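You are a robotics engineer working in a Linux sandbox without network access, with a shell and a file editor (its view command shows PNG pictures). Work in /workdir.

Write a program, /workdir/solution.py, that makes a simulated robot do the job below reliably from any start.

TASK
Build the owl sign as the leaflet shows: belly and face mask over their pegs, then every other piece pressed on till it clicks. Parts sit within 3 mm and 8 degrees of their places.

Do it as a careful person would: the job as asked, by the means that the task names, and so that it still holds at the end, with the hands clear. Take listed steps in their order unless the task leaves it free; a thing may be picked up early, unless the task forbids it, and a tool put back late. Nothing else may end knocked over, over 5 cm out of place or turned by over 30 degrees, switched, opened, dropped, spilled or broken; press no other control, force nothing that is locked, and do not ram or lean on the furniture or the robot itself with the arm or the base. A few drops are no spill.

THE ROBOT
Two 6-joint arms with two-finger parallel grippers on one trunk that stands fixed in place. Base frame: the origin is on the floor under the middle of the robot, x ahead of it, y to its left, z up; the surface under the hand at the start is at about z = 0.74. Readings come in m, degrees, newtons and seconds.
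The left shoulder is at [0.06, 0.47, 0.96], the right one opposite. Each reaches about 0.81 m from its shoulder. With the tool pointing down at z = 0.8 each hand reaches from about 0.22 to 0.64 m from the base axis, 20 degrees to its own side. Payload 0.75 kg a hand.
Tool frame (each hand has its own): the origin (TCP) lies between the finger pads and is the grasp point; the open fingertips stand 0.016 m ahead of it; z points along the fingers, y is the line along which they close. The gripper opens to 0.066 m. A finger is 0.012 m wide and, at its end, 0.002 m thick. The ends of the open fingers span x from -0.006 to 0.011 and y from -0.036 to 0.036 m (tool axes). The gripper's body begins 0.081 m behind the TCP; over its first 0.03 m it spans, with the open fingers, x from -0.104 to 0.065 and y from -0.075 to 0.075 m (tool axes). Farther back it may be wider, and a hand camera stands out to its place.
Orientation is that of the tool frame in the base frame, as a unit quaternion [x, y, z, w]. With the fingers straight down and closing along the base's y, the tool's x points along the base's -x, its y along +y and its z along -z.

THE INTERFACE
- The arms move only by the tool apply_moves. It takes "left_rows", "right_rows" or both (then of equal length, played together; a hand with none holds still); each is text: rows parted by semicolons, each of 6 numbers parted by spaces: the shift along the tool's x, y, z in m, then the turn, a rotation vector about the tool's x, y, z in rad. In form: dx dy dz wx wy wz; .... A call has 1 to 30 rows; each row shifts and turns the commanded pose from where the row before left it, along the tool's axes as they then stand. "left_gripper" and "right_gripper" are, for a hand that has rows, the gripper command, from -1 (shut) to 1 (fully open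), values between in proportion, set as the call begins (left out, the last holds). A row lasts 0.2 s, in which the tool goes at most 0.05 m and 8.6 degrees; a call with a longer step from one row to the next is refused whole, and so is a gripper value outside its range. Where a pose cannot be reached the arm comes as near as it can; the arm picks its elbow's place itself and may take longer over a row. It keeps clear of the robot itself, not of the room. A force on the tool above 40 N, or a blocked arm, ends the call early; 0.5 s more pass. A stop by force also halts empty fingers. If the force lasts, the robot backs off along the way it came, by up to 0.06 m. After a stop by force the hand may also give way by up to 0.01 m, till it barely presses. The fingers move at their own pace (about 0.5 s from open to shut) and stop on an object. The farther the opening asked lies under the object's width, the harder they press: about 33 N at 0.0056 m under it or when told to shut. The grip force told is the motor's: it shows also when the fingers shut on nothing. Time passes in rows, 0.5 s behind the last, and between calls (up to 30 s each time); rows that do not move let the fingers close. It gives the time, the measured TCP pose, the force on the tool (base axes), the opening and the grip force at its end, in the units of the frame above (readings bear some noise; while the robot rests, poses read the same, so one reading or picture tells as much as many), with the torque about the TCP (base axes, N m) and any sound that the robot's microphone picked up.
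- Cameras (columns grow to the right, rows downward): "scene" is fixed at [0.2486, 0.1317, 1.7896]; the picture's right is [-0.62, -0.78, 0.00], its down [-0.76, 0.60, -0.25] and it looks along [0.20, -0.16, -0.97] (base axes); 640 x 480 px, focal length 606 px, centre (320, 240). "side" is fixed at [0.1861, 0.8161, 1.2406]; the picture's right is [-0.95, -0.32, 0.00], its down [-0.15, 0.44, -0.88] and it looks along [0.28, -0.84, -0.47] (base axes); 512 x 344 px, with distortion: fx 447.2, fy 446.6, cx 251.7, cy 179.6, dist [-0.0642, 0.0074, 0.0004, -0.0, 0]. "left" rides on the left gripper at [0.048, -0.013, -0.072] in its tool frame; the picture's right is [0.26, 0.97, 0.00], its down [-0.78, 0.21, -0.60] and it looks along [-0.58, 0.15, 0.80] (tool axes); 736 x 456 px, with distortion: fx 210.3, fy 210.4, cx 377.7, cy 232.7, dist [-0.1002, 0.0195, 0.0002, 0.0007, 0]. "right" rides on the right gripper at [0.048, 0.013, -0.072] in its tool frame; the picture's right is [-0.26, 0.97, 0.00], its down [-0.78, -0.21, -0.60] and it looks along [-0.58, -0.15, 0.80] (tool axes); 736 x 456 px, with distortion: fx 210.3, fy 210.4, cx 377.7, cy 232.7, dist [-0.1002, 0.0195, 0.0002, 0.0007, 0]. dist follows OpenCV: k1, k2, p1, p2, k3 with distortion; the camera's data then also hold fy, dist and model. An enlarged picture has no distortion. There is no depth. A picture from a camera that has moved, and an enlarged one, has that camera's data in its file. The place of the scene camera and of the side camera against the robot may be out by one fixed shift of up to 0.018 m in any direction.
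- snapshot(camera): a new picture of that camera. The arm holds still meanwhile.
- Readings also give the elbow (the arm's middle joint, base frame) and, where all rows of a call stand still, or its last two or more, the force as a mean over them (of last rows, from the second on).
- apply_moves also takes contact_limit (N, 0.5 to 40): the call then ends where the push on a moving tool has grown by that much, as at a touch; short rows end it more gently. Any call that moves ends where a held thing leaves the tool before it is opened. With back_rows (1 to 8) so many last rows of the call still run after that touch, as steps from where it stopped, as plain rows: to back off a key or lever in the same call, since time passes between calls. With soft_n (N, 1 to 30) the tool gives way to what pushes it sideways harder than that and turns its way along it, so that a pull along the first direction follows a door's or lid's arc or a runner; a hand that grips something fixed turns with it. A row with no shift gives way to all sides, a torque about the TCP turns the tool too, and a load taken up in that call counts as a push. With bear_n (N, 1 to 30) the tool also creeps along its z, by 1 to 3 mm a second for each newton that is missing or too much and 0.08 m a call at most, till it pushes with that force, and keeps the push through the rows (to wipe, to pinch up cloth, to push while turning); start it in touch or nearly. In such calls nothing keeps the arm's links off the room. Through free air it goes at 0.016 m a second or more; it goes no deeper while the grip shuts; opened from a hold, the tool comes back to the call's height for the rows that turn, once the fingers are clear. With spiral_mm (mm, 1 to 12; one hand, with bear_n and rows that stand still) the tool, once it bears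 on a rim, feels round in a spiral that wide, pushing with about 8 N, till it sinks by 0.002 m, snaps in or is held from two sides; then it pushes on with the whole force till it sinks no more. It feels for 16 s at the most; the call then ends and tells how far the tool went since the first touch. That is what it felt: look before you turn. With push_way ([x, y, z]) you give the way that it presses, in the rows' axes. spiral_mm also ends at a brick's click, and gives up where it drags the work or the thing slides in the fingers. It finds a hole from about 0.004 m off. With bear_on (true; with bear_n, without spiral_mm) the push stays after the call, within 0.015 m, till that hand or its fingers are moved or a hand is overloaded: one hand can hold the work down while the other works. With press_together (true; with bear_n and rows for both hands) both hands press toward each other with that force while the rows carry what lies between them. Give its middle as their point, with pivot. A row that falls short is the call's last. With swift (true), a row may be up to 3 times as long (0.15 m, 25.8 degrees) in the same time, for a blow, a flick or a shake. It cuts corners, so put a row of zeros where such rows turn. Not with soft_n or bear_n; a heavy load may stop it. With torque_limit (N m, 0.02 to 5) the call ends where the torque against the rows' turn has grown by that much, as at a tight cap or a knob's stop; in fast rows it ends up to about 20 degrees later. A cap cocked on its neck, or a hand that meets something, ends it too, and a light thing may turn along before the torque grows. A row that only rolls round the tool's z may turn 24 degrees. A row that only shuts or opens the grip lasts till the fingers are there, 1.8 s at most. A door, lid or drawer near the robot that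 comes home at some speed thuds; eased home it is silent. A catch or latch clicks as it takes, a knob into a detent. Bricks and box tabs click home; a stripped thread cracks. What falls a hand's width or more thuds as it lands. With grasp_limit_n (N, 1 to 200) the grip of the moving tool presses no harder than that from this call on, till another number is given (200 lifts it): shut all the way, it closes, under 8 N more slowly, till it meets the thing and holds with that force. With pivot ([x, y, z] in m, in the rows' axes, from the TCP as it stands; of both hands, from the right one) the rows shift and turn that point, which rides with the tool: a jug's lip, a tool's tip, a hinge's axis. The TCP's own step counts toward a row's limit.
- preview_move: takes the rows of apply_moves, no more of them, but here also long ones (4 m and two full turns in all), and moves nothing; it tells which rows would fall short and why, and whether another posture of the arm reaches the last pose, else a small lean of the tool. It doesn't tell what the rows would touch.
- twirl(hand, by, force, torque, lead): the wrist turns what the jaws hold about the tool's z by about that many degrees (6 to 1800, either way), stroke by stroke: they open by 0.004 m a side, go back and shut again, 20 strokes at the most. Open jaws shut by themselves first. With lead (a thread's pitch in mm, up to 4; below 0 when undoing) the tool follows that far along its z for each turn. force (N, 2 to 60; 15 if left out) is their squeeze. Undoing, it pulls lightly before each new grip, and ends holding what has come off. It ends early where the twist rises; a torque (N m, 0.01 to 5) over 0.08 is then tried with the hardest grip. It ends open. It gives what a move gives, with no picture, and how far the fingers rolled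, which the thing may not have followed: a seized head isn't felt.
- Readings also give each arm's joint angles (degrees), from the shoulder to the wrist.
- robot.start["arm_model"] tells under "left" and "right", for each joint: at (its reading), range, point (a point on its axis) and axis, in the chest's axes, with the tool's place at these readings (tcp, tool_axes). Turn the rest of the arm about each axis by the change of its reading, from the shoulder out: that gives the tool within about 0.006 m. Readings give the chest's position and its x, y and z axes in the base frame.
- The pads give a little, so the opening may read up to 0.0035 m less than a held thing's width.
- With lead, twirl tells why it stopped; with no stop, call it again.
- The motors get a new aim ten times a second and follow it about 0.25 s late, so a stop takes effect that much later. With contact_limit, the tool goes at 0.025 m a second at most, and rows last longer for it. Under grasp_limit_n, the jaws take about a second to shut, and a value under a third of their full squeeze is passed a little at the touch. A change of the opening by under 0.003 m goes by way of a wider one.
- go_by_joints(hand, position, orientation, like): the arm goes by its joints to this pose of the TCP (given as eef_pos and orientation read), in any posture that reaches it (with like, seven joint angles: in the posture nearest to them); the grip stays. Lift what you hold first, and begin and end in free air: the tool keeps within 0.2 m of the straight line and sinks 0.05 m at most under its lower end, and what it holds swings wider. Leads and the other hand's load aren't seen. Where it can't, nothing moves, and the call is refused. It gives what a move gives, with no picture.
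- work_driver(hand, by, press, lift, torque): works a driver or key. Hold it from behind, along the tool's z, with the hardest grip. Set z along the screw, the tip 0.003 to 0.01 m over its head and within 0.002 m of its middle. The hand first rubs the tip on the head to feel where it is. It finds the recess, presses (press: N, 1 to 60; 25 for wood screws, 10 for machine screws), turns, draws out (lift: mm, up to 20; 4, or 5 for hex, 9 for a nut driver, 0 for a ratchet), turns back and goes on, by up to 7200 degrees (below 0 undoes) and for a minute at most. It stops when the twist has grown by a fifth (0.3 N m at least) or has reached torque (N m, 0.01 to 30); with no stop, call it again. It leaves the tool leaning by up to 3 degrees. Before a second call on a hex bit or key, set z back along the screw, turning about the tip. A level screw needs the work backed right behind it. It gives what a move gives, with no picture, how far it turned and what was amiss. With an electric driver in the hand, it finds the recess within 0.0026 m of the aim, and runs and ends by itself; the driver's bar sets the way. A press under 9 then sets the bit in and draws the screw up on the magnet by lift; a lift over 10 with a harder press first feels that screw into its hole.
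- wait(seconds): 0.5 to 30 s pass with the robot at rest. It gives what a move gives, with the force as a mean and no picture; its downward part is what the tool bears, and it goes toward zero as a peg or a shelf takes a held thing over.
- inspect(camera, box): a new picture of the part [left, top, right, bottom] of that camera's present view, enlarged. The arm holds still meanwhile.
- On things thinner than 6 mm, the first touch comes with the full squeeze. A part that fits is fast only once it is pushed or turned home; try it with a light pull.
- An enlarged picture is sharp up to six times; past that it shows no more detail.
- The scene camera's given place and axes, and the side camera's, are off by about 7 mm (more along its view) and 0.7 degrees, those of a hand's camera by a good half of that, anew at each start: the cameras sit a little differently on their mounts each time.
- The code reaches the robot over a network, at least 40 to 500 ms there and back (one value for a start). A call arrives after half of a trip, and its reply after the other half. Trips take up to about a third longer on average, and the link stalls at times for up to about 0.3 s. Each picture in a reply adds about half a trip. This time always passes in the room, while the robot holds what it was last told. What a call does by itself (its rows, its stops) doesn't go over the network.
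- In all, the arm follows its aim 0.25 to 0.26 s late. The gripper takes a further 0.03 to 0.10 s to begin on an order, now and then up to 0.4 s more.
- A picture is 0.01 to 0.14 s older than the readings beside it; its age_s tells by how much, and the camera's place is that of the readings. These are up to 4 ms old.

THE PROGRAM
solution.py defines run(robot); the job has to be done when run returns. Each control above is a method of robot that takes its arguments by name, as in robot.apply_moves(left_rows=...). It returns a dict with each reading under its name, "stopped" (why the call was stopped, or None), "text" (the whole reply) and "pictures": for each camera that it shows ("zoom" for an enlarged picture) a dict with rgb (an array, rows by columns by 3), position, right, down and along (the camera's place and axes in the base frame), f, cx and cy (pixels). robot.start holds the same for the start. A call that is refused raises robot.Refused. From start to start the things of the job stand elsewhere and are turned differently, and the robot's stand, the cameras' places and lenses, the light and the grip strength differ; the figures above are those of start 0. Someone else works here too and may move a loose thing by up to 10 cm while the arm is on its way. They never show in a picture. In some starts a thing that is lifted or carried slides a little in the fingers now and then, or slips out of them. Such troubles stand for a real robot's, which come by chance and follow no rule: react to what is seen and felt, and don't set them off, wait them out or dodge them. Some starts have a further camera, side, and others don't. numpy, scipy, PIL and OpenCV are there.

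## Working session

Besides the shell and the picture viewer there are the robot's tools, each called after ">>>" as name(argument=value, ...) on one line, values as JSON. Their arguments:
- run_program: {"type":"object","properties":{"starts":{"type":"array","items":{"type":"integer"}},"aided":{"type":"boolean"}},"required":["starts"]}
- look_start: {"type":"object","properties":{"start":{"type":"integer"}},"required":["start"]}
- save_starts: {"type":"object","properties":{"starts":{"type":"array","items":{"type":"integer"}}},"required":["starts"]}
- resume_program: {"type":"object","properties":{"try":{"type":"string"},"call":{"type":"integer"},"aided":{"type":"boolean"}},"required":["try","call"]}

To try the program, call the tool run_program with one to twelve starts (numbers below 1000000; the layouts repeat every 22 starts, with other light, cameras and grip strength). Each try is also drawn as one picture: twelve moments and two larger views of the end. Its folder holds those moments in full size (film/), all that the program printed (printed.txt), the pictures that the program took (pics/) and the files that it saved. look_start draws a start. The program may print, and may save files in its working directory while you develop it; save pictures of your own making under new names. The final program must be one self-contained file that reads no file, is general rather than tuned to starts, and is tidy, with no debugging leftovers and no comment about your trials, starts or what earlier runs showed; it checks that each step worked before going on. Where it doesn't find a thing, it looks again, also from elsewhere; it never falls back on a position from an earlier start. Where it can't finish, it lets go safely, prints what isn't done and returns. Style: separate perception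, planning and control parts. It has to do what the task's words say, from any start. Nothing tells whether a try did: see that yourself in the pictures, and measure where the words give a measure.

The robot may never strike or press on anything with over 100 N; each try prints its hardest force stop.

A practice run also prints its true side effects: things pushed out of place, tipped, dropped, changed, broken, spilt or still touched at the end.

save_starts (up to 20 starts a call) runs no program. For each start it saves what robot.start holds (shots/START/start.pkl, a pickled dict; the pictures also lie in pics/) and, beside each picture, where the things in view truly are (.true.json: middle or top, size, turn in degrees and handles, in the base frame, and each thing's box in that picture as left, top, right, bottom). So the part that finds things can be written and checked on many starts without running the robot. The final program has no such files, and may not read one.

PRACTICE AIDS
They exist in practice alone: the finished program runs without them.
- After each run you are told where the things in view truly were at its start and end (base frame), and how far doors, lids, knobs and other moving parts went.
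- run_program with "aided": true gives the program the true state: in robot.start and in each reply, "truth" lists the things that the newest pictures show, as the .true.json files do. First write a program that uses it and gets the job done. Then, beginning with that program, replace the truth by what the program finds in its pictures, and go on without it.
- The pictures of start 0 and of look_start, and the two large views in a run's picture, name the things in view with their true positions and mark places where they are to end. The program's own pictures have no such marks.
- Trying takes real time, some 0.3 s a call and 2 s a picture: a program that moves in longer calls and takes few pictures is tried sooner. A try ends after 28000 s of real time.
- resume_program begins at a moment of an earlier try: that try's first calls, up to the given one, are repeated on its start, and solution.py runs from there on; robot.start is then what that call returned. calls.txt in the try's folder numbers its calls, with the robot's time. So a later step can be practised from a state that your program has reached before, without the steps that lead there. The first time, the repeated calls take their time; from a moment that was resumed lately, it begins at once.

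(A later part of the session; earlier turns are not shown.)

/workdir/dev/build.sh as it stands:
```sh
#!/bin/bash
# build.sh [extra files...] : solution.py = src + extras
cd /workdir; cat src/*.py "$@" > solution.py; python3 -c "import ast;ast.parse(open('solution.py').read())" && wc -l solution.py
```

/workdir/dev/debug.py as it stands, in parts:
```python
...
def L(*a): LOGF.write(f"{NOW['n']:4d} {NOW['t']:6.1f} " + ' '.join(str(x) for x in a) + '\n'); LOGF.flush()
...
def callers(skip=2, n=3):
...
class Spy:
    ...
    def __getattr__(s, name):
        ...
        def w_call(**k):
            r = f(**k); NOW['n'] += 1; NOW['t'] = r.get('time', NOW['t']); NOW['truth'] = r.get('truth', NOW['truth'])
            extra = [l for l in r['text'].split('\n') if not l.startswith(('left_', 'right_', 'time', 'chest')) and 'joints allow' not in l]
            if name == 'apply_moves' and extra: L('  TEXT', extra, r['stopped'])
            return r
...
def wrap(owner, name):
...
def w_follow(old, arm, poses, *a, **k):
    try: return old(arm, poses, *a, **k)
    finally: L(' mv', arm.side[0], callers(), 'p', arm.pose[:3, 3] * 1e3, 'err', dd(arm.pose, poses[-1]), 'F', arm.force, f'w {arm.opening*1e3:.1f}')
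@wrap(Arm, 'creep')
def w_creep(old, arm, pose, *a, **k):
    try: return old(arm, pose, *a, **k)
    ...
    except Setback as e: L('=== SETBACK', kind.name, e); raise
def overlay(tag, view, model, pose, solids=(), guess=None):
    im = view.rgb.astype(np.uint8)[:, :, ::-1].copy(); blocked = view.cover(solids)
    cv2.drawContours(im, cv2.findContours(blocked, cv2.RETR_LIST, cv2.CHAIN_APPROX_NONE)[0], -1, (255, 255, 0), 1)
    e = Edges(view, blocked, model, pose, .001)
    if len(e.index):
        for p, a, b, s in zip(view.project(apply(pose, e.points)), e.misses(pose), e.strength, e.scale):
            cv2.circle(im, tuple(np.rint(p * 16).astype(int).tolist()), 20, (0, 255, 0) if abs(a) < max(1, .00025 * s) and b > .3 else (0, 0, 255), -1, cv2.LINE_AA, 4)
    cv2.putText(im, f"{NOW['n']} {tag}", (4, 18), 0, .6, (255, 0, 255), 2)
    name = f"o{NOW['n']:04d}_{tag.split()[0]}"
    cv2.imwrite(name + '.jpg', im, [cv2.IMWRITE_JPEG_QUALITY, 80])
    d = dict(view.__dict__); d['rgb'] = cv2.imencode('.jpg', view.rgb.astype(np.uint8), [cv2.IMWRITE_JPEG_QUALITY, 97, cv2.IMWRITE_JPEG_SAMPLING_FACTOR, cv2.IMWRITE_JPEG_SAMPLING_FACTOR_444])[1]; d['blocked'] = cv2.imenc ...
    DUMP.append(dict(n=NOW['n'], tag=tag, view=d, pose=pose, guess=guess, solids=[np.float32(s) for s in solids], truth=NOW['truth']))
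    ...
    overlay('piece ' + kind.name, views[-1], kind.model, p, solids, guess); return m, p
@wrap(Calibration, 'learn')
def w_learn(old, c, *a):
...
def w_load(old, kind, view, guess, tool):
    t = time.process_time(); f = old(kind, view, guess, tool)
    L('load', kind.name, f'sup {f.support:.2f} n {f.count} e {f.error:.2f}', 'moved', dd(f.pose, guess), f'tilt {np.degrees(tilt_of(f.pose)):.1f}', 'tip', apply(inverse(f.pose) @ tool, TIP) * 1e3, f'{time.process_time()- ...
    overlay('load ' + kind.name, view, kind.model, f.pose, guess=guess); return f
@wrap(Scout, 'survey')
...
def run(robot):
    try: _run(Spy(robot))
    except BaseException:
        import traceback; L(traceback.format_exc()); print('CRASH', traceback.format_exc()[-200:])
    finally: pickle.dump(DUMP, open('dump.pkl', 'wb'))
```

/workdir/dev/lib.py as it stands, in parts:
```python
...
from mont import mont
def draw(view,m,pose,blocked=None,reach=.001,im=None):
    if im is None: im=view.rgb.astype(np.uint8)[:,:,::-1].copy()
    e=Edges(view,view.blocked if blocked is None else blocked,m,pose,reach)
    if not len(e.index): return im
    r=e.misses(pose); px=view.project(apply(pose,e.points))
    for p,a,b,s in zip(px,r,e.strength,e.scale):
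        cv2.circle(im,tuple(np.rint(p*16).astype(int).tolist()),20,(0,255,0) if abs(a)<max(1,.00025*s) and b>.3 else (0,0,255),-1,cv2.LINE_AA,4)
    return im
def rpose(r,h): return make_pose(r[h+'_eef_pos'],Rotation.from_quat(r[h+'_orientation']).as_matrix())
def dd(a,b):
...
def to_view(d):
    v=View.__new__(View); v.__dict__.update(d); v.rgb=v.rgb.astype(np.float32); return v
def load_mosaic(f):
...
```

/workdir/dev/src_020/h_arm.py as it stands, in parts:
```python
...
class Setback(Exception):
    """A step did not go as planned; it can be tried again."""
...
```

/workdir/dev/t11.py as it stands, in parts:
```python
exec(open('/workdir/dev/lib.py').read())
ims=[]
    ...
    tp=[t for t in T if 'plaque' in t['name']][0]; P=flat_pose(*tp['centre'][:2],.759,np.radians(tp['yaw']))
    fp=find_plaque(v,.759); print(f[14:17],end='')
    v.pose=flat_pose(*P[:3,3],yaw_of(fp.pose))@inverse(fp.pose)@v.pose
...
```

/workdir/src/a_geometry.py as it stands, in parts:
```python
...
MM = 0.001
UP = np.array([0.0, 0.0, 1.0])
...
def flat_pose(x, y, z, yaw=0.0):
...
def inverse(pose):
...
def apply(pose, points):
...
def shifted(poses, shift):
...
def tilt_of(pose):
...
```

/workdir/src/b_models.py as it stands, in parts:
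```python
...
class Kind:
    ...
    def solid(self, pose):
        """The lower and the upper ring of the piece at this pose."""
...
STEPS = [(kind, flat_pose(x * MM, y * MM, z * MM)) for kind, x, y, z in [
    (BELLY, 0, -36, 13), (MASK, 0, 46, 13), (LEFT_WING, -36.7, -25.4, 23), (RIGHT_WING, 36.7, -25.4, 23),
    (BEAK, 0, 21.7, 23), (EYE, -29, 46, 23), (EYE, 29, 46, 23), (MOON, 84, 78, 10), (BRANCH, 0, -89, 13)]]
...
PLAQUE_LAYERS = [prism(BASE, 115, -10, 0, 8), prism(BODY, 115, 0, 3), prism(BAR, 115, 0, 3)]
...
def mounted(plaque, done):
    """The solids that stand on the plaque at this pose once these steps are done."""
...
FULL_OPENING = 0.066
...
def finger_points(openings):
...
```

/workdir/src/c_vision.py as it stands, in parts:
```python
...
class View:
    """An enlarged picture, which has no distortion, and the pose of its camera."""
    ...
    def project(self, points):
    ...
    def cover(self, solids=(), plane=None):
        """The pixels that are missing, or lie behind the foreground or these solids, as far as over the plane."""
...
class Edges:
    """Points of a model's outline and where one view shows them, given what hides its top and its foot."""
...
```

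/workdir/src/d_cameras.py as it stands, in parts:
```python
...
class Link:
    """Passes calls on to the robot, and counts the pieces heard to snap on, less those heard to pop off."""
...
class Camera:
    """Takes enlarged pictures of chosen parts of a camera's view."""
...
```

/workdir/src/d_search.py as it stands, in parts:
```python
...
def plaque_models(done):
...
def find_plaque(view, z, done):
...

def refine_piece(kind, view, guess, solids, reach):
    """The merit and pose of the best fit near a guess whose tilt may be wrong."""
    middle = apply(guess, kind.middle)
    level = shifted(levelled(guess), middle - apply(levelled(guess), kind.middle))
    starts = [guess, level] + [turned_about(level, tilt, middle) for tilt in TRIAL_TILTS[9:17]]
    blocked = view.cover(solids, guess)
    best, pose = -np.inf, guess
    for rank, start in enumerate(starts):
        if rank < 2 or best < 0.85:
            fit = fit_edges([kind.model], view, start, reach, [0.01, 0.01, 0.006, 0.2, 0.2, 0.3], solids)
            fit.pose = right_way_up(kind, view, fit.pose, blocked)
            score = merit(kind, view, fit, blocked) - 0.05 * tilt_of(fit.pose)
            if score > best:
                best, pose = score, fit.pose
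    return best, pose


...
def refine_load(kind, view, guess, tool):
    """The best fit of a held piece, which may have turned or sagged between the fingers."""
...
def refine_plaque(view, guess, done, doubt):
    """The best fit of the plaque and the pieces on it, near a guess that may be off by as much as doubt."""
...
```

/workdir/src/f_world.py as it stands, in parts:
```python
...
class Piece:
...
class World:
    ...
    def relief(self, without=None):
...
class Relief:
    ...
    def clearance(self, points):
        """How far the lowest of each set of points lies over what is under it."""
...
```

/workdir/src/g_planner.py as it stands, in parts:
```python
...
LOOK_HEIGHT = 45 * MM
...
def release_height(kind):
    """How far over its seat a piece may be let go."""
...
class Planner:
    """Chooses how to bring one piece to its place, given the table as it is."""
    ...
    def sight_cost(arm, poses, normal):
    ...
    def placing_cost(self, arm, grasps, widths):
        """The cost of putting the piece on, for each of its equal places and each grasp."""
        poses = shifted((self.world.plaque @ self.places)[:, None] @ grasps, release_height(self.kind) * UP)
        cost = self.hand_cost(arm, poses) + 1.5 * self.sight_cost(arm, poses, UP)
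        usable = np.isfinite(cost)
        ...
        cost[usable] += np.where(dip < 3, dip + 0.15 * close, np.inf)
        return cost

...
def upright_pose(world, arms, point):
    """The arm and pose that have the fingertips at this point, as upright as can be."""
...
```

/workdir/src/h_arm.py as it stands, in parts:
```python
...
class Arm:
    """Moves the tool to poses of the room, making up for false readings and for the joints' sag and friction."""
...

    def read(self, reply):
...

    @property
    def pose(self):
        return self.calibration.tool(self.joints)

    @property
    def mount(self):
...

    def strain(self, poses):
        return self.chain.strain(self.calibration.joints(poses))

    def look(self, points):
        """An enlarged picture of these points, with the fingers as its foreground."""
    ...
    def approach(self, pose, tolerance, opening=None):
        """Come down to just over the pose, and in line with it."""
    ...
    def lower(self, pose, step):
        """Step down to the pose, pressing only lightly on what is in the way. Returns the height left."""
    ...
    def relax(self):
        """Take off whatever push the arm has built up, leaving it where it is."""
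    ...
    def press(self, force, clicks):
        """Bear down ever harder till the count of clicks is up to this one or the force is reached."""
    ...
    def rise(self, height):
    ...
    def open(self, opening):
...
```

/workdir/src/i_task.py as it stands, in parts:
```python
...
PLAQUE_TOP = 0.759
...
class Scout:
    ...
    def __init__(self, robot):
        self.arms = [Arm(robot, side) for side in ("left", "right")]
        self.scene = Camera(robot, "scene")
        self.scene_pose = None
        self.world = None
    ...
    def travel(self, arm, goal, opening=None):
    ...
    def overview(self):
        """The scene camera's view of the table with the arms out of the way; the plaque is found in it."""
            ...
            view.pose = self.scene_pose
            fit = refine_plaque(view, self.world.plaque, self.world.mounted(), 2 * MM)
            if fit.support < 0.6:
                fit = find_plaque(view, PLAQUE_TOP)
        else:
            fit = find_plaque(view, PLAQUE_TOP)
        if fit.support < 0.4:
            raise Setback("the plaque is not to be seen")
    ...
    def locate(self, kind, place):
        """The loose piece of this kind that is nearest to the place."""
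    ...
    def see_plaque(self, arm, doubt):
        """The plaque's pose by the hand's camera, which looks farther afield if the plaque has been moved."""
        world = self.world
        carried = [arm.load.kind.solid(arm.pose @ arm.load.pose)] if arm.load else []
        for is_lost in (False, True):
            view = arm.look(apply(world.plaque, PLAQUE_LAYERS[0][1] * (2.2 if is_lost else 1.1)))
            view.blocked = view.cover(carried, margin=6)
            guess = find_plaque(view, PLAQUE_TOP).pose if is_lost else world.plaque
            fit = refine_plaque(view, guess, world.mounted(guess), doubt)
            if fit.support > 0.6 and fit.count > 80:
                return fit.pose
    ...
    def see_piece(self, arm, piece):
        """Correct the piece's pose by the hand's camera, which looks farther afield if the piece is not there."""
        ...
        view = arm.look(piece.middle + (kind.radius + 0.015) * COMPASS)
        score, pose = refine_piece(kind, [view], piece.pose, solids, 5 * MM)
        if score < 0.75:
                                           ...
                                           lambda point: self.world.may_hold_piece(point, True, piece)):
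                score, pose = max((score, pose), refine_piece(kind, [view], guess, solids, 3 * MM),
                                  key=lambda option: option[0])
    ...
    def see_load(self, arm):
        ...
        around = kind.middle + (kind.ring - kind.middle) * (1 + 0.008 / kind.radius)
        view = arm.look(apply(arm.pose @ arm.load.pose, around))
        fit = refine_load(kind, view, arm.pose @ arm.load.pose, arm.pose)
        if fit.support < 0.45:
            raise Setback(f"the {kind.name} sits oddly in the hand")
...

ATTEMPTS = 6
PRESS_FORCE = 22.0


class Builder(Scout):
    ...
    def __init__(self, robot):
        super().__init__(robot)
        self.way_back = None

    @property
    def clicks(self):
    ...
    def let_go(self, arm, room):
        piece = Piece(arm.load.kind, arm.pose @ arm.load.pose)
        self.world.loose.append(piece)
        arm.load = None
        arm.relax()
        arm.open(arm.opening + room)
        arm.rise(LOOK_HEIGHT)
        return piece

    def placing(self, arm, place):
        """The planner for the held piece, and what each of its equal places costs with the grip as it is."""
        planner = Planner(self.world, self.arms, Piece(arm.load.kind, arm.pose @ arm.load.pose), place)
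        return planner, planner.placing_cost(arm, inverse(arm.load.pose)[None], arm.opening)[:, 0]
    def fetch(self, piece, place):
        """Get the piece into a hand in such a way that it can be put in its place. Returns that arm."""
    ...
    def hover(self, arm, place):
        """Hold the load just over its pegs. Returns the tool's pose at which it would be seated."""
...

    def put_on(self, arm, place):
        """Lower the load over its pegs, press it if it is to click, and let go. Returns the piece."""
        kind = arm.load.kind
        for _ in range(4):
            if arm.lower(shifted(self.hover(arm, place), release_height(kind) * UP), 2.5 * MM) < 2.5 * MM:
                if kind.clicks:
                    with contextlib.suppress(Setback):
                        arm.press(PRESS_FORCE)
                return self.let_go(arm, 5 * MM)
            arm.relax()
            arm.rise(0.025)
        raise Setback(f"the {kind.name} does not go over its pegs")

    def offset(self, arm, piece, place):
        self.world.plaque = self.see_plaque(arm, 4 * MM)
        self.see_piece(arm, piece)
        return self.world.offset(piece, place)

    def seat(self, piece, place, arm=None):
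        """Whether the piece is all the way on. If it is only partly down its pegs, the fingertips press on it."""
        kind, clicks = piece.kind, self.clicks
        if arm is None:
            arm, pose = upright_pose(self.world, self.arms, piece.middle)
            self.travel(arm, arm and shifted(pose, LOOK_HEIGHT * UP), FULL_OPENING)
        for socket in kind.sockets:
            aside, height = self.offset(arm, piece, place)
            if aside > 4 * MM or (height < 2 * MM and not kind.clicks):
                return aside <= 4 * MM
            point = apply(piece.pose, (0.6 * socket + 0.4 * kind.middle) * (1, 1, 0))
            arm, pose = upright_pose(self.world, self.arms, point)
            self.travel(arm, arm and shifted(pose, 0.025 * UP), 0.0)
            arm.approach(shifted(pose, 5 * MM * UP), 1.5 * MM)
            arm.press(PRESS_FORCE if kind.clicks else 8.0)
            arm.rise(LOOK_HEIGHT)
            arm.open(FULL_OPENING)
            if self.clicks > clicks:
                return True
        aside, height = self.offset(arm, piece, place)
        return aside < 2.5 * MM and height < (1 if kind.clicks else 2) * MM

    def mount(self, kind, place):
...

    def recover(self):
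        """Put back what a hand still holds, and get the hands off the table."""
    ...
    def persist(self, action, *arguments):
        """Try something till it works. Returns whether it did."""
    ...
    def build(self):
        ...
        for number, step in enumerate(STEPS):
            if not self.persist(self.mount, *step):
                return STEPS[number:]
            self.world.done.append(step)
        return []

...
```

```bash
cd /workdir && python3 - <<'EOF'
def sub(path, old, new, count=1):
    s=open(path).read()
    assert old in s, (path, old[:60])
    open(path,'w').write(s.replace(old,new,count))
p='src/i_task.py'
sub(p,'''        self.arms = [Arm(robot, side) for side in ("left", "right")]
        self.scene = Camera(robot, "scene")
''','''        self.link = Link(robot)
        self.arms = [Arm(self.link, side) for side in ("left", "right")]
        self.scene = Camera(self.link, "scene")
''')
sub(p,'''            fit = refine_plaque(view, self.world.plaque, self.world.mounted(), 2 * MM)
            if fit.support < 0.6:
                fit = find_plaque(view, PLAQUE_TOP)
        else:
            fit = find_plaque(view, PLAQUE_TOP)
''','''            fit = refine_plaque(view, self.world.plaque, self.world.done, 2 * MM)
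            if fit.support < 0.6:
                fit = find_plaque(view, PLAQUE_TOP, self.world.done)
        else:
            fit = find_plaque(view, PLAQUE_TOP, [])
''')
sub(p,'''        carried = [arm.load.kind.solid(arm.pose @ arm.load.pose)] if arm.load else []
        for is_lost in (False, True):
            view = arm.look(apply(world.plaque, PLAQUE_LAYERS[0][1] * (2.2 if is_lost else 1.1)))
            view.blocked = view.cover(carried, margin=6)
            guess = find_plaque(view, PLAQUE_TOP).pose if is_lost else world.plaque
            fit = refine_plaque(view, guess, world.mounted(guess), doubt)
''','''        for is_lost in (False, True):
            view = arm.look(apply(world.plaque, PLAQUE_LAYERS[0][1] * (2.2 if is_lost else 1.1)))
            view.foreground += [piece.solid() for piece in world.loose + ([arm.held()] if arm.load else [])]
            guess = find_plaque(view, PLAQUE_TOP, world.done).pose if is_lost else world.plaque
            fit = refine_plaque(view, guess, world.done, doubt)
''')
sub(p,'refine_piece(kind, [view], piece.pose','refine_piece(kind, view, piece.pose')
sub(p,'refine_piece(kind, [view], guess','refine_piece(kind, view, guess')
sub(p,'''        view = arm.look(apply(arm.pose @ arm.load.pose, around))
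        fit = refine_load(kind, view, arm.pose @ arm.load.pose, arm.pose)
''','''        view = arm.look(apply(arm.held().pose, around))
        fit = refine_load(kind, view, arm.held().pose, arm.pose)
''')
sub(p,'''    @property
    def clicks(self):
        return sum(arm.clicks for arm in self.arms)

''','''    def clicks_due(self, *kinds):
        """How many pieces are snapped on once these have joined those that are done."""
        return sum(kind.clicks for kind in (*kinds, *(kind for kind, _ in self.world.done)))

''')
sub(p,'''        piece = Piece(arm.load.kind, arm.pose @ arm.load.pose)
        self.world.loose.append(piece)
        arm.load = None
        arm.relax()
        arm.open(arm.opening + room)
        arm.rise(LOOK_HEIGHT)
''','''        """Open before easing off, so that the hand cannot lift the piece again."""
        piece = arm.held()
        self.world.loose.append(piece)
        arm.load = None
        arm.open(arm.opening + room)
        arm.relax()
        arm.rise(LOOK_HEIGHT)
''')
sub(p,'Planner(self.world, self.arms, Piece(arm.load.kind, arm.pose @ arm.load.pose), place)','Planner(self.world, self.arms, arm.held(), place)')
s=open(p).read()
a=s.index('    def put_on(self'); b=s.index('    def recover(self')
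s=s[:a]+'''    def put_on(self, arm, place):
        """Lower the load over its pegs, press it if it is to click, and let go. Returns the piece.

        A piece that has not clicked is let go only if the fingers keep it from going down, or as a last resort.
        """
        kind, due = arm.load.kind, self.clicks_due(arm.load.kind)
        for bias in AIMING_BIASES:
            seat = shifted(self.hover(arm, place), bias)
            if arm.lower(shifted(seat, release_height(kind) * UP), 2.5 * MM) < 2.5 * MM:
                fingers_land = self.world.relief().clearance(apply(seat, finger_points(arm.opening))) < 0
                if kind.clicks:
                    arm.press(GRIPPED_FORCE, due)
                if not kind.clicks or self.link.clicks >= due or fingers_land or self.failed_placings > 1:
                    return self.let_go(arm, 5 * MM)
            arm.relax()
            arm.rise(0.025)
        self.failed_placings += 1
        self.world.failed_grasps[kind].append(inverse(arm.load.pose))
        raise Setback(f"the {kind.name} does not go over its pegs")

    def offset(self, arm, piece, place):
        self.world.plaque = self.see_plaque(arm, 4 * MM)
        self.see_piece(arm, piece)
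        return self.world.offset(piece, place)

    def press_on(self, piece, socket, force, due):
        """Press on a piece near one of its sockets with the shut fingertips. Returns the arm."""
        point = apply(piece.pose, (0.6 * socket + 0.4 * piece.kind.middle) * (1, 1, 0))
        arm, pose = upright_pose(self.world, self.arms, point)
        self.travel(arm, arm and shifted(pose, 0.025 * UP), 0.0)
        arm.approach(shifted(pose, 5 * MM * UP), 1.5 * MM)
        arm.press(force, due)
        arm.relax()
        arm.rise(LOOK_HEIGHT)
        arm.open(FULL_OPENING)
        return arm

    def seat(self, piece, place, arm=None):
        """Whether the piece is all the way on. If it is only partly down its pegs, the fingertips press on it."""
        kind, due = piece.kind, self.clicks_due(piece.kind)
        has_clicked = lambda: kind.clicks and self.link.clicks >= due
        if arm is None:
            arm, pose = upright_pose(self.world, self.arms, piece.middle)
            self.travel(arm, arm and shifted(pose, LOOK_HEIGHT * UP), FULL_OPENING)
        for socket in kind.sockets:
            if has_clicked():
                return True
            aside, height = self.offset(arm, piece, place)
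            if aside > 4 * MM or (height < 2 * MM and not kind.clicks):
                return aside <= 4 * MM
            arm = self.press_on(piece, socket, *((PRESS_FORCE, due) if kind.clicks else (8.0, np.inf)))
        if has_clicked():
            return True
        aside, height = self.offset(arm, piece, place)
        return aside < 2.5 * MM and height < (1.5 if kind.clicks else 2) * MM

    def mount(self, kind, place):
        """One attempt at one of the leaflet's steps."""
        piece = self.locate(kind, place)
        if self.world.offset(piece, place)[0] > 8 * MM or not self.seat(piece, place):
            arm = self.fetch(piece, place)
            piece = self.put_on(arm, place)
            if not self.seat(piece, place, arm):
                raise Setback(f"the {kind.name} is not seated")
        self.world.loose.remove(piece)

    def secure(self):
        """If fewer pieces are snapped on than should be, press on them again, the latest first."""
        due = self.clicks_due()
        if self.link.clicks < due:
            self.overview()
        for kind, place in reversed(self.world.done):
            for socket in kind.sockets:
                if kind.clicks and self.link.clicks < due:
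                    self.press_on(Piece(kind, self.world.plaque @ place), socket, PRESS_FORCE, due)
        self.link.clicks = due

'''+s[b:]
open(p,'w').write(s)
sub(p,'''ATTEMPTS = 6
PRESS_FORCE = 22.0
''','''ATTEMPTS = 8
GRIPPED_FORCE, PRESS_FORCE = 16.0, 22.0
AIMING_BIASES = np.array([(0, 0, 0), (0, 0, 0), (1, 1, 0), (-1, -1, 0)]) * MM
''')
sub(p,'''        self.way_back = None

''','''        self.way_back, self.failed_placings = None, 0

''')
sub(p,'''            if not self.persist(self.mount, *step):
                return STEPS[number:]
            self.world.done.append(step)
''','''            self.failed_placings = 0
            if not self.persist(self.mount, *step):
                return STEPS[number:]
            self.world.done.append(step)
            if not self.persist(self.secure):
                return STEPS[number:]
''')
sub('src/h_arm.py','''    def strain(self, poses):
''','''    def held(self):
        """The load as it now is in the room."""
        return Piece(self.load.kind, self.pose @ self.load.pose)

    def strain(self, poses):
''')
sub('src/g_planner.py','1.5 * self.sight_cost(arm, poses, UP)','1.5 * max(1, 0.03 / self.kind.radius) * self.sight_cost(arm, poses, UP)')

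# dev hooks
p='dev/debug.py'
s=open(p).read()
a=s.index('def overlay'); b=s.index("@wrap(Calibration")
s=s[:a]+'''def overlay(tag, view, models, pose, solids=(), guess=None, **more):
    im = view.rgb.astype(np.uint8)[:, :, ::-1].copy(); blocked = view.cover(solids, pose)
    cv2.drawContours(im, cv2.findContours(blocked, cv2.RETR_LIST, cv2.CHAIN_APPROX_NONE)[0], -1, (255, 255, 0), 1)
    for model in models:
        e = Edges(view, [view.cover(solids, pose @ flat_pose(0, 0, model.floor)), view.cover(solids)], model, pose, .001)
        if len(e.points):
            px = view.project(apply(pose, e.points))
            for p, a, b, s in zip(px, np.sum((px - e.pixels) * e.across, -1), e.strength, e.scale):
                cv2.circle(im, tuple(np.rint(p * 16).astype(int).tolist()), 20, (0, 255, 0) if abs(a) < max(1, .00025 * s) and b > .3 else (0, 0, 255), -1, cv2.LINE_AA, 4)
    cv2.putText(im, f"{NOW['n']} {tag}", (4, 18), 0, .6, (255, 0, 255), 2)
    cv2.imwrite(f"o{NOW['n']:04d}_{tag.split()[0]}.jpg", im, [cv2.IMWRITE_JPEG_QUALITY, 75])
    d = dict(view.__dict__); d['rgb'] = cv2.imencode('.jpg', view.rgb.astype(np.uint8), [cv2.IMWRITE_JPEG_QUALITY, 95, cv2.IMWRITE_JPEG_SAMPLING_FACTOR, cv2.IMWRITE_JPEG_SAMPLING_FACTOR_444])[1]; d['blocked'] = cv2.imencode('.png', view.blocked)[1]
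    d['foreground'] = [np.float32(s) for s in view.foreground]
    DUMP.append(dict(n=NOW['n'], tag=tag, view=d, pose=pose, guess=guess, solids=[np.float32(s) for s in solids], truth=NOW['truth'], **more))
@wrap(None, 'refine_plaque')
def w_rp(old, view, guess, done, doubt):
    t = time.process_time(); f = old(view, guess, done, doubt)
    L('plaque', callers(), f'sup {f.support:.2f} n {f.count} e {f.error:.2f}', 'moved', dd(f.pose, guess), f'{time.process_time()-t:.1f}s')
    overlay('scene' if 'overview' in callers() else 'plaque', view, plaque_models(done), f.pose, mounted(f.pose, done), guess, done=len(done)); return f
@wrap(None, 'refine_piece')
def w_rq(old, kind, view, guess, solids, reach):
    t = time.process_time(); m, p = old(kind, view, guess, solids, reach)
    L('piece', kind.name, callers(), f'merit {m:.2f}', 'moved', dd(p, guess), 'at', p[:3, 3] * 1e3, f'tilt {np.degrees(tilt_of(p)):.1f} {time.process_time()-t:.1f}s')
    overlay('piece ' + kind.name, view, [kind.model], p, solids, guess); return m, p
'''+s[b:]
s=s.replace("overlay('load ' + kind.name, view, kind.model, f.pose, guess=guess)","overlay('load ' + kind.name, view, [kind.model], f.pose, guess=guess, tool=tool)")
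s=s.replace("if name == 'apply_moves' and extra: L(","extra = extra if name == 'apply_moves' else [l for l in extra if l.startswith('heard')]\n            if extra: L(")
s=s.replace("""    finally: pickle.dump(DUMP""","""    finally:
        L('TRUTH', *[f"{t['name']} {np.array(t['centre'])*1e3} y{t['yaw']} t{t['tilt']};" for t in NOW['truth'] or []])
        pickle.dump(DUMP""")
open(p,'w').write(s)

p='dev/lib.py'
s=open(p).read()
a=s.index('def draw'); b=s.index('def rpose')
s=s[:a]+'''def draw(view,m,pose,solids=(),reach=.001,im=None):
    if im is None: im=view.rgb.astype(np.uint8)[:,:,::-1].copy()
    e=Edges(view,[view.cover(solids,pose@flat_pose(0,0,m.floor)),view.cover(solids)],m,pose,reach)
    if not len(e.points): return im
    px=view.project(apply(pose,e.points))
    for p,a,b,s in zip(px,np.sum((px-e.pixels)*e.across,-1),e.strength,e.scale):
        cv2.circle(im,tuple(np.rint(p*16).astype(int).tolist()),20,(0,255,0) if abs(a)<max(1,.00025*s) and b>.3 else (0,0,255),-1,cv2.LINE_AA,4)
    return im
'''+s[b:]
s=s.replace("v=View.__new__(View); v.__dict__.update(d)","v=View.__new__(View); v.foreground=[]; v.__dict__.update(d)")
open(p,'w').write(s)
sub('dev/t11.py','find_plaque(v,.759)','find_plaque(v,.759,[])')
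EOF
cat > dev/sum.sh <<'EOF'
#!/bin/bash
# sum.sh RUN : steps, setbacks, sounds
for d in runs/$1_start*; do echo "## $d"; grep -E "SETBACK|TEXT|DONE|Traceback|Error" $d/out.txt | sed -E "s/ +/ /g; s/TEXT \['heard: ([a-z ,]*)'\] None/<\1>/; s/=== //; s/DONE //; s/SETBACK/!!/; s/TEXT .*the held thing left.*/SLIP/" | awk '{ $2=""; printf "%s; ", $0}' | sed -E 's/ +/ /g' | cut -c1-${2:-1500}; echo; done
EOF
python3 dev/t11.py; df -h /workdir | tail -1; du -sh runs
```

```text
221    8 right  1.20; left w 1.17; belly 1.14; moon 0.97; eye 0.97; face m 0.92; beak 0.89; branch 0.80; 
222    8 belly 1.24; left w 1.13; right  1.03; beak 0.97; eye 0.96; moon 0.96; face m 0.95; branch 0.88; 
223    8 belly 1.26; right  1.20; left w 1.15; moon 0.97; face m 0.96; eye 0.96; beak 0.95; branch 0.91; 
224    8 left w 1.17; belly 1.13; right  1.10; moon 0.98; eye 0.96; face m 0.94; beak 0.93; branch 0.49 **[-2.  1.  2.] yaw-5 tilt33/23 ; 
225    7 belly 1.26; left w 1.22 **[-3.  2. -6.] yaw2 tilt20/0 ; eye 0.97; face m 0.97; right  0.95 **[-2. -2. -6.] yaw-15 tilt20/9 ; moon 0.92; branch 0.70 **[ -1.  -7. -15.] yaw1 tilt31/0 ; 
226    8 belly 1.27; left w 1.25; right  1.24; eye 0.97; beak 0.97; face m 0.96; moon 0.93; branch 0.82; 
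228    8 belly 1.25; left w 1.20; right  1.16 **[ 2.  1. -1.] yaw-0 tilt16/0 ; eye 0.97; moon 0.96; face m 0.94; branch 0.93; beak 0.92; 
229    8 belly 1.27; right  1.25; left w 1.18; beak 0.98; moon 0.98; eye 0.97; face m 0.96; branch 0.94; 
233    8 belly 1.28; right  1.22 **[  5.  -3. -14.] yaw7 tilt27/0 ; left w 1.20; eye 0.97; face m 0.97; beak 0.97; branch 0.95; moon 0.93; 
237    8 belly 1.23; right  1.18; left w 1.16; moon 0.97; eye 0.97; face m 0.95; branch 0.92; beak 0.84; 
238    8 belly 1.27; left w 1.22 **[-1.  4.  3.] yaw-1 tilt13/0 ; right  1.08 **[-3.  4.  3.] yaw-2 tilt26/0 ; eye 0.97; moon 0.97; face m 0.96; beak 0.95; branch 0.94; 
239    8 belly 1.26; left w 1.22; right  1.15; moon 0.97; eye 0.97; branch 0.94; face m 0.93; beak 0.85; 
/dev/vda        252G  2.5G   79G   3% /
947M	runs
```

```bash
cd /workdir && dev/build.sh dev/debug.py
```

```text
1959 solution.py
```

>>> run_program(starts=[440,441,443,444,446,449,450,454,455,457,460,461], aided=true)

```text
start 440: the program ran to its end; ended at 798 s after 442 calls; force stops 0; side effects: none; picture: runs/022_start440/film.png
truly, at the start (base frame, m): owl plaque middle [0.371, 0.017, 0.764], turned -93.0 degrees; owl belly middle [0.545, 0.197, 0.754], turned 134.0 degrees; owl face mask middle [0.401, 0.286, 0.754], turned 154.0 degrees; owl branch middle [0.543, -0.17, 0.754], turned -11.0 degrees; owl right wing middle [0.3, -0.156, 0.745], turned 35.0 degrees; owl left wing middle [0.643, 0.329, 0.745], turned 171.0 degrees; owl beak middle [0.507, -0.317, 0.754], turned -47.0 degrees; owl eye middle [0.381, -0.287, 0.754], turned 115.0 degrees; owl eye middle [0.52, -0.246, 0.754], turned 80.0 degrees; owl moon middle [0.521, 0.33, 0.754], turned 85.0 degrees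; beige work board middle [0.487, 0.016, 0.744], turned -87.0 degrees
truly, at the end (base frame, m): owl plaque middle [0.56, -0.083, 0.764], turned -10.0 degrees; owl belly middle [0.554, -0.118, 0.767], turned -10.0 degrees; owl face mask middle [0.567, -0.044, 0.767], turned -10.0 degrees; owl branch middle [0.546, -0.165, 0.767], turned -10.0 degrees; owl right wing middle [0.591, -0.116, 0.777], turned -10.0 degrees; owl left wing middle [0.52, -0.103, 0.777], turned -10.0 degrees; owl beak middle [0.564, -0.062, 0.777], turned -11.0 degrees; owl eye middle [0.597, -0.043, 0.777], turned 51.0 degrees; owl eye middle [0.54, -0.033, 0.777], turned -37.0 degrees; owl moon middle [0.659, -0.021, 0.764], turned -12.0 degrees
Setback: the face mask is not where it was.
Setback: the plaque is not where it was.
The owl sign is built.

start 441: the program ran to its end; ended at 880 s after 435 calls; force stops 0; side effects: none; picture: runs/022_start441/film.png
truly, at the start (base frame, m): owl plaque middle [0.478, -0.083, 0.764], turned -91.0 degrees; owl belly middle [0.642, 0.109, 0.75], turned -148.0 degrees; owl face mask middle [0.518, 0.209, 0.754], turned 72.0 degrees; owl branch middle [0.337, -0.435, 0.753], turned 79.0 degrees; owl right wing middle [0.331, -0.223, 0.75], turned -14.0 degrees; owl left wing middle [0.419, 0.189, 0.754], turned 13.0 degrees; owl beak middle [0.668, -0.273, 0.745], turned 62.0 degrees; owl eye middle [0.462, -0.374, 0.754], turned 94.0 degrees; owl eye middle [0.536, -0.281, 0.754], turned -122.0 degrees; owl moon middle [0.424, 0.083, 0.754], turned -24.0 degrees; beige work board middle [0.483, -0.083, 0.744], turned -91.0 degrees
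truly, at the end (base frame, m): owl plaque middle [0.478, -0.083, 0.764], turned -91.0 degrees; owl belly middle [0.442, -0.082, 0.767], turned -91.0 degrees; owl face mask middle [0.517, -0.084, 0.767], turned -92.0 degrees; owl branch middle [0.394, -0.081, 0.767], turned -91.0 degrees; owl right wing middle [0.45, -0.118, 0.777], turned -91.0 degrees; owl left wing middle [0.452, -0.046, 0.777], turned -92.0 degrees; owl beak middle [0.499, -0.083, 0.777], turned -92.0 degrees; owl eye middle [0.523, -0.113, 0.777], turned -33.0 degrees; owl eye middle [0.524, -0.055, 0.777], turned 26.0 degrees; owl moon middle [0.554, -0.17, 0.764], turned -94.0 degrees
The owl sign is built.

start 443: the program ran to its end; ended at 1121 s after 490 calls; force stops 0; side effects: none; picture: runs/022_start443/film.png
truly, at the start (base frame, m): owl plaque middle [0.527, -0.024, 0.764], turned -89.0 degrees; owl belly middle [0.356, 0.193, 0.754], turned 16.0 degrees; owl face mask middle [0.463, 0.221, 0.754], turned 178.0 degrees; owl branch middle [0.627, -0.235, 0.754], turned 51.0 degrees; owl right wing middle [0.327, -0.202, 0.75], turned 70.0 degrees; owl left wing middle [0.459, 0.366, 0.754], turned -24.0 degrees; owl beak middle [0.3, -0.022, 0.745], turned -143.0 degrees; owl eye middle [0.425, -0.299, 0.754], turned -124.0 degrees; owl eye middle [0.355, -0.278, 0.753], turned -120.0 degrees; owl moon middle [0.697, 0.23, 0.745], turned -12.0 degrees; beige work board middle [0.493, 0.025, 0.744], turned -90.0 degrees
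truly, at the end (base frame, m): owl plaque middle [0.526, -0.024, 0.764], turned -89.0 degrees; owl belly middle [0.491, -0.025, 0.767], turned -89.0 degrees; owl face mask middle [0.566, -0.024, 0.767], turned -89.0 degrees; owl branch middle [0.443, -0.026, 0.767], turned -89.0 degrees; owl right wing middle [0.5, -0.061, 0.777], turned -89.0 degrees; owl left wing middle [0.499, 0.011, 0.777], turned -89.0 degrees; owl beak middle [0.548, -0.024, 0.777], turned -88.0 degrees; owl eye middle [0.572, 0.005, 0.777], turned 156.0 degrees; owl eye middle [0.573, -0.053, 0.777], turned 120.0 degrees; owl moon middle [0.606, -0.109, 0.764], turned -92.0 degrees
The owl sign is built.

start 444: the program ran to its end; ended at 913 s after 488 calls; force stops 0; side effects: none; picture: runs/022_start444/film.png
truly, at the start (base frame, m): owl plaque middle [0.494, -0.037, 0.764], turned -2.0 degrees; owl belly middle [0.622, 0.351, 0.754], turned -7.0 degrees; owl face mask middle [0.409, 0.357, 0.754], turned 83.0 degrees; owl branch middle [0.344, -0.305, 0.749], turned 88.0 degrees; owl right wing middle [0.644, -0.254, 0.751], turned -104.0 degrees; owl left wing middle [0.348, 0.208, 0.752], turned 102.0 degrees; owl beak middle [0.291, -0.068, 0.745], turned -56.0 degrees; owl eye middle [0.532, -0.209, 0.754], turned 63.0 degrees; owl eye middle [0.545, -0.271, 0.754], turned -173.0 degrees; owl moon middle [0.565, 0.132, 0.754], turned -151.0 degrees; beige work board middle [0.493, 0.025, 0.744], turned -90.0 degrees
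truly, at the end (base frame, m): owl plaque middle [0.499, -0.038, 0.764], turned -3.0 degrees; owl belly middle [0.497, -0.074, 0.767], turned -3.0 degrees; owl face mask middle [0.5, 0.001, 0.767], turned -3.0 degrees; owl branch middle [0.495, -0.122, 0.767], turned -3.0 degrees; owl right wing middle [0.534, -0.067, 0.777], turned -3.0 degrees; owl left wing middle [0.461, -0.064, 0.777], turned -3.0 degrees; owl beak middle [0.5, -0.017, 0.777], turned -3.0 degrees; owl eye middle [0.472, 0.009, 0.777], turned 67.0 degrees; owl eye middle [0.53, 0.006, 0.777], turned 100.0 degrees; owl moon middle [0.588, 0.036, 0.764], turned -5.0 degrees
Setback: the left arm did not get through: out of reach.
The owl sign is built.

start 446: the program ran to its end; ended at 1156 s after 585 calls; force stops 0; side effects: none; picture: runs/022_start446/film.png
truly, at the start (base frame, m): owl plaque middle [0.462, -0.069, 0.764], turned -91.0 degrees; owl belly middle [0.412, 0.121, 0.754], turned -134.0 degrees; owl face mask middle [0.556, 0.181, 0.754], turned 90.0 degrees; owl branch middle [0.471, -0.411, 0.754], turned -1.0 degrees; owl right wing middle [0.481, -0.227, 0.754], turned 83.0 degrees; owl left wing middle [0.317, 0.112, 0.75], turned -144.0 degrees; owl beak middle [0.642, -0.31, 0.745], turned -135.0 degrees; owl eye middle [0.494, -0.34, 0.754], turned -31.0 degrees; owl eye middle [0.604, -0.165, 0.753], turned 86.0 degrees; owl moon middle [0.661, 0.094, 0.745], turned 145.0 degrees; beige work board middle [0.467, -0.069, 0.744], turned -91.0 degrees
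truly, at the end (base frame, m): owl plaque middle [0.464, -0.066, 0.764], turned -91.0 degrees; owl belly middle [0.428, -0.065, 0.767], turned -92.0 degrees; owl face mask middle [0.504, -0.067, 0.767], turned -91.0 degrees; owl branch middle [0.38, -0.064, 0.767], turned -91.0 degrees; owl right wing middle [0.436, -0.101, 0.777], turned -91.0 degrees; owl left wing middle [0.438, -0.029, 0.777], turned -91.0 degrees; owl beak middle [0.485, -0.066, 0.777], turned -91.0 degrees; owl eye middle [0.509, -0.096, 0.777], turned 138.0 degrees; owl eye middle [0.51, -0.038, 0.777], turned 161.0 degrees; owl moon middle [0.54, -0.153, 0.764], turned -93.0 degrees
Setback: the fingers do not get down beside the moon.
Setback: the fingers do not get down beside the moon.
The owl sign is built.

start 449: the program ran to its end; ended at 939 s after 486 calls; force stops 0; side effects: none; picture: runs/022_start449/film.png
truly, at the start (base frame, m): owl plaque middle [0.432, -0.11, 0.764], turned 62.0 degrees; owl belly middle [0.46, 0.097, 0.754], turned 74.0 degrees; owl face mask middle [0.452, 0.261, 0.754], turned -1.0 degrees; owl branch middle [0.618, -0.323, 0.754], turned 0.0 degrees; owl right wing middle [0.458, -0.419, 0.753], turned -178.0 degrees; owl left wing middle [0.645, 0.056, 0.751], turned -118.0 degrees; owl beak middle [0.615, -0.241, 0.754], turned 60.0 degrees; owl eye middle [0.372, -0.296, 0.754], turned -17.0 degrees; owl eye middle [0.63, -0.134, 0.752], turned -103.0 degrees; owl moon middle [0.403, 0.188, 0.754], turned 78.0 degrees; beige work board middle [0.492, -0.072, 0.744], turned -92.0 degrees
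truly, at the end (base frame, m): owl plaque middle [0.427, -0.112, 0.764], turned 62.0 degrees; owl belly middle [0.458, -0.129, 0.767], turned 62.0 degrees; owl face mask middle [0.392, -0.094, 0.767], turned 62.0 degrees; owl branch middle [0.5, -0.152, 0.767], turned 62.0 degrees; owl right wing middle [0.467, -0.093, 0.777], turned 62.0 degrees; owl left wing middle [0.433, -0.157, 0.777], turned 61.0 degrees; owl beak middle [0.408, -0.102, 0.777], turned 62.0 degrees; owl eye middle [0.372, -0.116, 0.777], turned 14.0 degrees; owl eye middle [0.4, -0.065, 0.777], turned 64.0 degrees; owl moon middle [0.398, 0.001, 0.764], turned 60.0 degrees
The owl sign is built.

start 450: the program ran to its end; ended at 858 s after 484 calls; force stops 1, the hardest at 40 N; side effects: none; picture: runs/022_start450/film.png
truly, at the start (base frame, m): owl plaque middle [0.368, 0.075, 0.764], turned 6.0 degrees; owl belly middle [0.597, 0.402, 0.745], turned -60.0 degrees; owl face mask middle [0.574, 0.241, 0.754], turned 77.0 degrees; owl branch middle [0.527, -0.259, 0.754], turned 27.0 degrees; owl right wing middle [0.664, -0.133, 0.745], turned -10.0 degrees; owl left wing middle [0.604, 0.056, 0.754], turned -120.0 degrees; owl beak middle [0.297, -0.26, 0.745], turned 176.0 degrees; owl eye middle [0.374, -0.137, 0.754], turned -78.0 degrees; owl eye middle [0.377, -0.198, 0.754], turned -154.0 degrees; owl moon middle [0.666, 0.139, 0.745], turned 13.0 degrees; beige work board middle [0.493, 0.025, 0.744], turned -90.0 degrees
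truly, at the end (base frame, m): owl plaque middle [0.368, 0.075, 0.764], turned 6.0 degrees; owl belly middle [0.372, 0.04, 0.767], turned 6.0 degrees; owl face mask middle [0.364, 0.114, 0.767], turned 6.0 degrees; owl branch middle [0.377, -0.008, 0.767], turned 6.0 degrees; owl right wing middle [0.407, 0.052, 0.777], turned 6.0 degrees; owl left wing middle [0.335, 0.044, 0.777], turned 6.0 degrees; owl beak middle [0.366, 0.097, 0.777], turned 7.0 degrees; owl eye middle [0.334, 0.118, 0.777], turned 161.0 degrees; owl eye middle [0.392, 0.124, 0.777], turned 32.0 degrees; owl moon middle [0.445, 0.162, 0.764], turned 4.0 degrees
Setback: the belly is not where it was.
Setback: the right arm did not get through: stopped in row 9 (right hand): the held thing left the tool; the commanded pose is now the measured one.
Setback: the left arm did not get through: stopped in row 3 (left hand): the force on the tool passed its limit at 40 N (the readings are from after the stop); the commanded pose is now the measured one.
The owl sign is built.

start 454: the program ran to its end; ended at 1117 s after 556 calls; force stops 0; side effects: none; picture: runs/022_start454/film.png
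truly, at the start (base frame, m): owl plaque middle [0.488, 0.025, 0.764], turned -90.0 degrees; owl belly middle [0.5, 0.411, 0.745], turned 20.0 degrees; owl face mask middle [0.581, 0.289, 0.754], turned 77.0 degrees; owl branch middle [0.539, -0.21, 0.754], turned 28.0 degrees; owl right wing middle [0.298, -0.025, 0.745], turned -180.0 degrees; owl left wing middle [0.395, 0.255, 0.754], turned -64.0 degrees; owl beak middle [0.449, -0.358, 0.745], turned -85.0 degrees; owl eye middle [0.682, -0.18, 0.745], turned 7.0 degrees; owl eye middle [0.378, -0.29, 0.754], turned -40.0 degrees; owl moon middle [0.637, 0.138, 0.751], turned 58.0 degrees; beige work board middle [0.493, 0.025, 0.744], turned -90.0 degrees
truly, at the end (base frame, m): owl plaque middle [0.492, 0.033, 0.764], turned -90.0 degrees; owl belly middle [0.456, 0.032, 0.767], turned -90.0 degrees; owl face mask middle [0.532, 0.033, 0.767], turned -90.0 degrees; owl branch middle [0.409, 0.033, 0.767], turned -90.0 degrees; owl right wing middle [0.465, -0.003, 0.777], turned -90.0 degrees; owl left wing middle [0.465, 0.069, 0.777], turned -90.0 degrees; owl beak middle [0.514, 0.033, 0.777], turned -90.0 degrees; owl eye middle [0.538, 0.062, 0.777], turned 15.0 degrees; owl eye middle [0.538, 0.004, 0.777], turned -125.0 degrees; owl moon middle [0.571, -0.053, 0.764], turned -95.0 degrees
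The owl sign is built.

start 455: the program ran to its end; ended at 1262 s after 678 calls; force stops 0; side effects: none; picture: runs/022_start455/film.png
truly, at the start (base frame, m): owl plaque middle [0.462, -0.093, 0.764], turned -92.0 degrees; owl belly middle [0.41, 0.128, 0.754], turned -85.0 degrees; owl face mask middle [0.643, 0.103, 0.745], turned -68.0 degrees; owl branch middle [0.531, -0.405, 0.754], turned -106.0 degrees; owl right wing middle [0.491, -0.254, 0.754], turned -113.0 degrees; owl left wing middle [0.469, 0.207, 0.754], turned 165.0 degrees; owl beak middle [0.678, -0.232, 0.745], turned 68.0 degrees; owl eye middle [0.714, -0.318, 0.745], turned -20.0 degrees; owl eye middle [0.36, -0.284, 0.754], turned -52.0 degrees; owl moon middle [0.54, 0.239, 0.754], turned 106.0 degrees; beige work board middle [0.467, -0.094, 0.744], turned -92.0 degrees
truly, at the end (base frame, m): owl plaque middle [0.464, -0.091, 0.764], turned -92.0 degrees; owl belly middle [0.428, -0.09, 0.767], turned -93.0 degrees; owl face mask middle [0.504, -0.092, 0.767], turned -92.0 degrees; owl branch middle [0.381, -0.088, 0.767], turned -92.0 degrees; owl right wing middle [0.436, -0.126, 0.777], turned -92.0 degrees; owl left wing middle [0.438, -0.054, 0.777], turned -92.0 degrees; owl beak middle [0.486, -0.092, 0.777], turned -92.0 degrees; owl eye middle [0.509, -0.122, 0.777], turned -51.0 degrees; owl eye middle [0.511, -0.064, 0.777], turned 118.0 degrees; owl moon middle [0.539, -0.179, 0.764], turned -95.0 degrees
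Setback: the fingers do not get down beside the moon.
Setback: the branch is not where it was.
Setback: the branch is not where it was.
Setback: the branch is not where it was.
Setback: the branch is not where it was.
Setback: the branch is not where it was.
Setback: the branch is not where it was.
The owl sign is built.

start 457: the program ran to its end; ended at 748 s after 409 calls; force stops 0; side effects: none; picture: runs/022_start457/film.png
truly, at the start (base frame, m): owl plaque middle [0.416, -0.009, 0.764], turned 170.0 degrees; owl belly middle [0.61, 0.002, 0.754], turned 32.0 degrees; owl face mask middle [0.609, 0.139, 0.754], turned 77.0 degrees; owl branch middle [0.539, -0.313, 0.754], turned 83.0 degrees; owl right wing middle [0.287, -0.295, 0.745], turned 10.0 degrees; owl left wing middle [0.393, 0.239, 0.754], turned 109.0 degrees; owl beak middle [0.343, -0.317, 0.752], turned 169.0 degrees; owl eye middle [0.443, -0.169, 0.754], turned -83.0 degrees; owl eye middle [0.586, -0.164, 0.754], turned -31.0 degrees; owl moon middle [0.481, 0.319, 0.754], turned -70.0 degrees; beige work board middle [0.494, 0.002, 0.744], turned -92.0 degrees
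truly, at the end (base frame, m): owl plaque middle [0.418, -0.009, 0.764], turned 170.0 degrees; owl belly middle [0.424, 0.026, 0.767], turned 169.0 degrees; owl face mask middle [0.411, -0.049, 0.767], turned 170.0 degrees; owl branch middle [0.433, 0.073, 0.767], turned 170.0 degrees; owl right wing middle [0.387, 0.024, 0.777], turned 170.0 degrees; owl left wing middle [0.458, 0.011, 0.777], turned 169.0 degrees; owl beak middle [0.414, -0.031, 0.777], turned 169.0 degrees; owl eye middle [0.438, -0.06, 0.777], turned -160.0 degrees; owl eye middle [0.381, -0.049, 0.777], turned -4.0 degrees; owl moon middle [0.319, -0.071, 0.764], turned 167.0 degrees
The owl sign is built.

start 460: the program ran to its end; ended at 765 s after 431 calls; force stops 0; side effects: none; picture: runs/022_start460/film.png
truly, at the start (base frame, m): owl plaque middle [0.409, 0.039, 0.764], turned -2.0 degrees; owl belly middle [0.31, 0.256, 0.745], turned 43.0 degrees; owl face mask middle [0.642, 0.269, 0.751], turned 60.0 degrees; owl branch middle [0.407, -0.366, 0.745], turned 21.0 degrees; owl right wing middle [0.424, -0.218, 0.754], turned 178.0 degrees; owl left wing middle [0.514, 0.382, 0.751], turned -177.0 degrees; owl beak middle [0.515, -0.301, 0.754], turned -48.0 degrees; owl eye middle [0.592, -0.058, 0.754], turned 129.0 degrees; owl eye middle [0.348, -0.154, 0.751], turned -163.0 degrees; owl moon middle [0.522, 0.269, 0.754], turned -87.0 degrees; beige work board middle [0.493, 0.025, 0.744], turned -90.0 degrees
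truly, at the end (base frame, m): owl plaque middle [0.41, 0.038, 0.764], turned -2.0 degrees; owl belly middle [0.409, 0.003, 0.767], turned -2.0 degrees; owl face mask middle [0.411, 0.078, 0.767], turned -2.0 degrees; owl branch middle [0.407, -0.045, 0.767], turned -2.0 degrees; owl right wing middle [0.445, 0.01, 0.777], turned -2.0 degrees; owl left wing middle [0.373, 0.013, 0.777], turned -2.0 degrees; owl beak middle [0.41, 0.06, 0.777], turned -3.0 degrees; owl eye middle [0.44, 0.084, 0.777], turned 119.0 degrees; owl eye middle [0.382, 0.085, 0.777], turned 96.0 degrees; owl moon middle [0.498, 0.114, 0.764], turned -4.0 degrees
Setback: the belly is not where it was.
The owl sign is built.

start 461: the program ran to its end; ended at 760 s after 454 calls; force stops 0; side effects: none; picture: runs/022_start461/film.png
truly, at the start (base frame, m): owl plaque middle [0.481, 0.031, 0.764], turned -90.0 degrees; owl belly middle [0.386, 0.298, 0.754], turned -48.0 degrees; owl face mask middle [0.549, 0.222, 0.754], turned -90.0 degrees; owl branch middle [0.609, -0.203, 0.754], turned 106.0 degrees; owl right wing middle [0.349, -0.288, 0.753], turned -171.0 degrees; owl left wing middle [0.616, 0.319, 0.754], turned -179.0 degrees; owl beak middle [0.44, -0.313, 0.752], turned -140.0 degrees; owl eye middle [0.522, -0.123, 0.754], turned -86.0 degrees; owl eye middle [0.493, -0.3, 0.754], turned -110.0 degrees; owl moon middle [0.305, 0.145, 0.745], turned 110.0 degrees; beige work board middle [0.486, 0.031, 0.744], turned -90.0 degrees
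truly, at the end (base frame, m): owl plaque middle [0.481, 0.033, 0.764], turned -89.0 degrees; owl belly middle [0.446, 0.033, 0.767], turned -89.0 degrees; owl face mask middle [0.521, 0.034, 0.767], turned -89.0 degrees; owl branch middle [0.398, 0.032, 0.767], turned -89.0 degrees; owl right wing middle [0.455, -0.003, 0.777], turned -89.0 degrees; owl left wing middle [0.454, 0.069, 0.777], turned -90.0 degrees; owl beak middle [0.503, 0.033, 0.777], turned -89.0 degrees; owl eye middle [0.527, 0.063, 0.777], turned -108.0 degrees; owl eye middle [0.528, 0.005, 0.777], turned 54.0 degrees; owl moon middle [0.56, -0.052, 0.764], turned -92.0 degrees
The owl sign is built.
```

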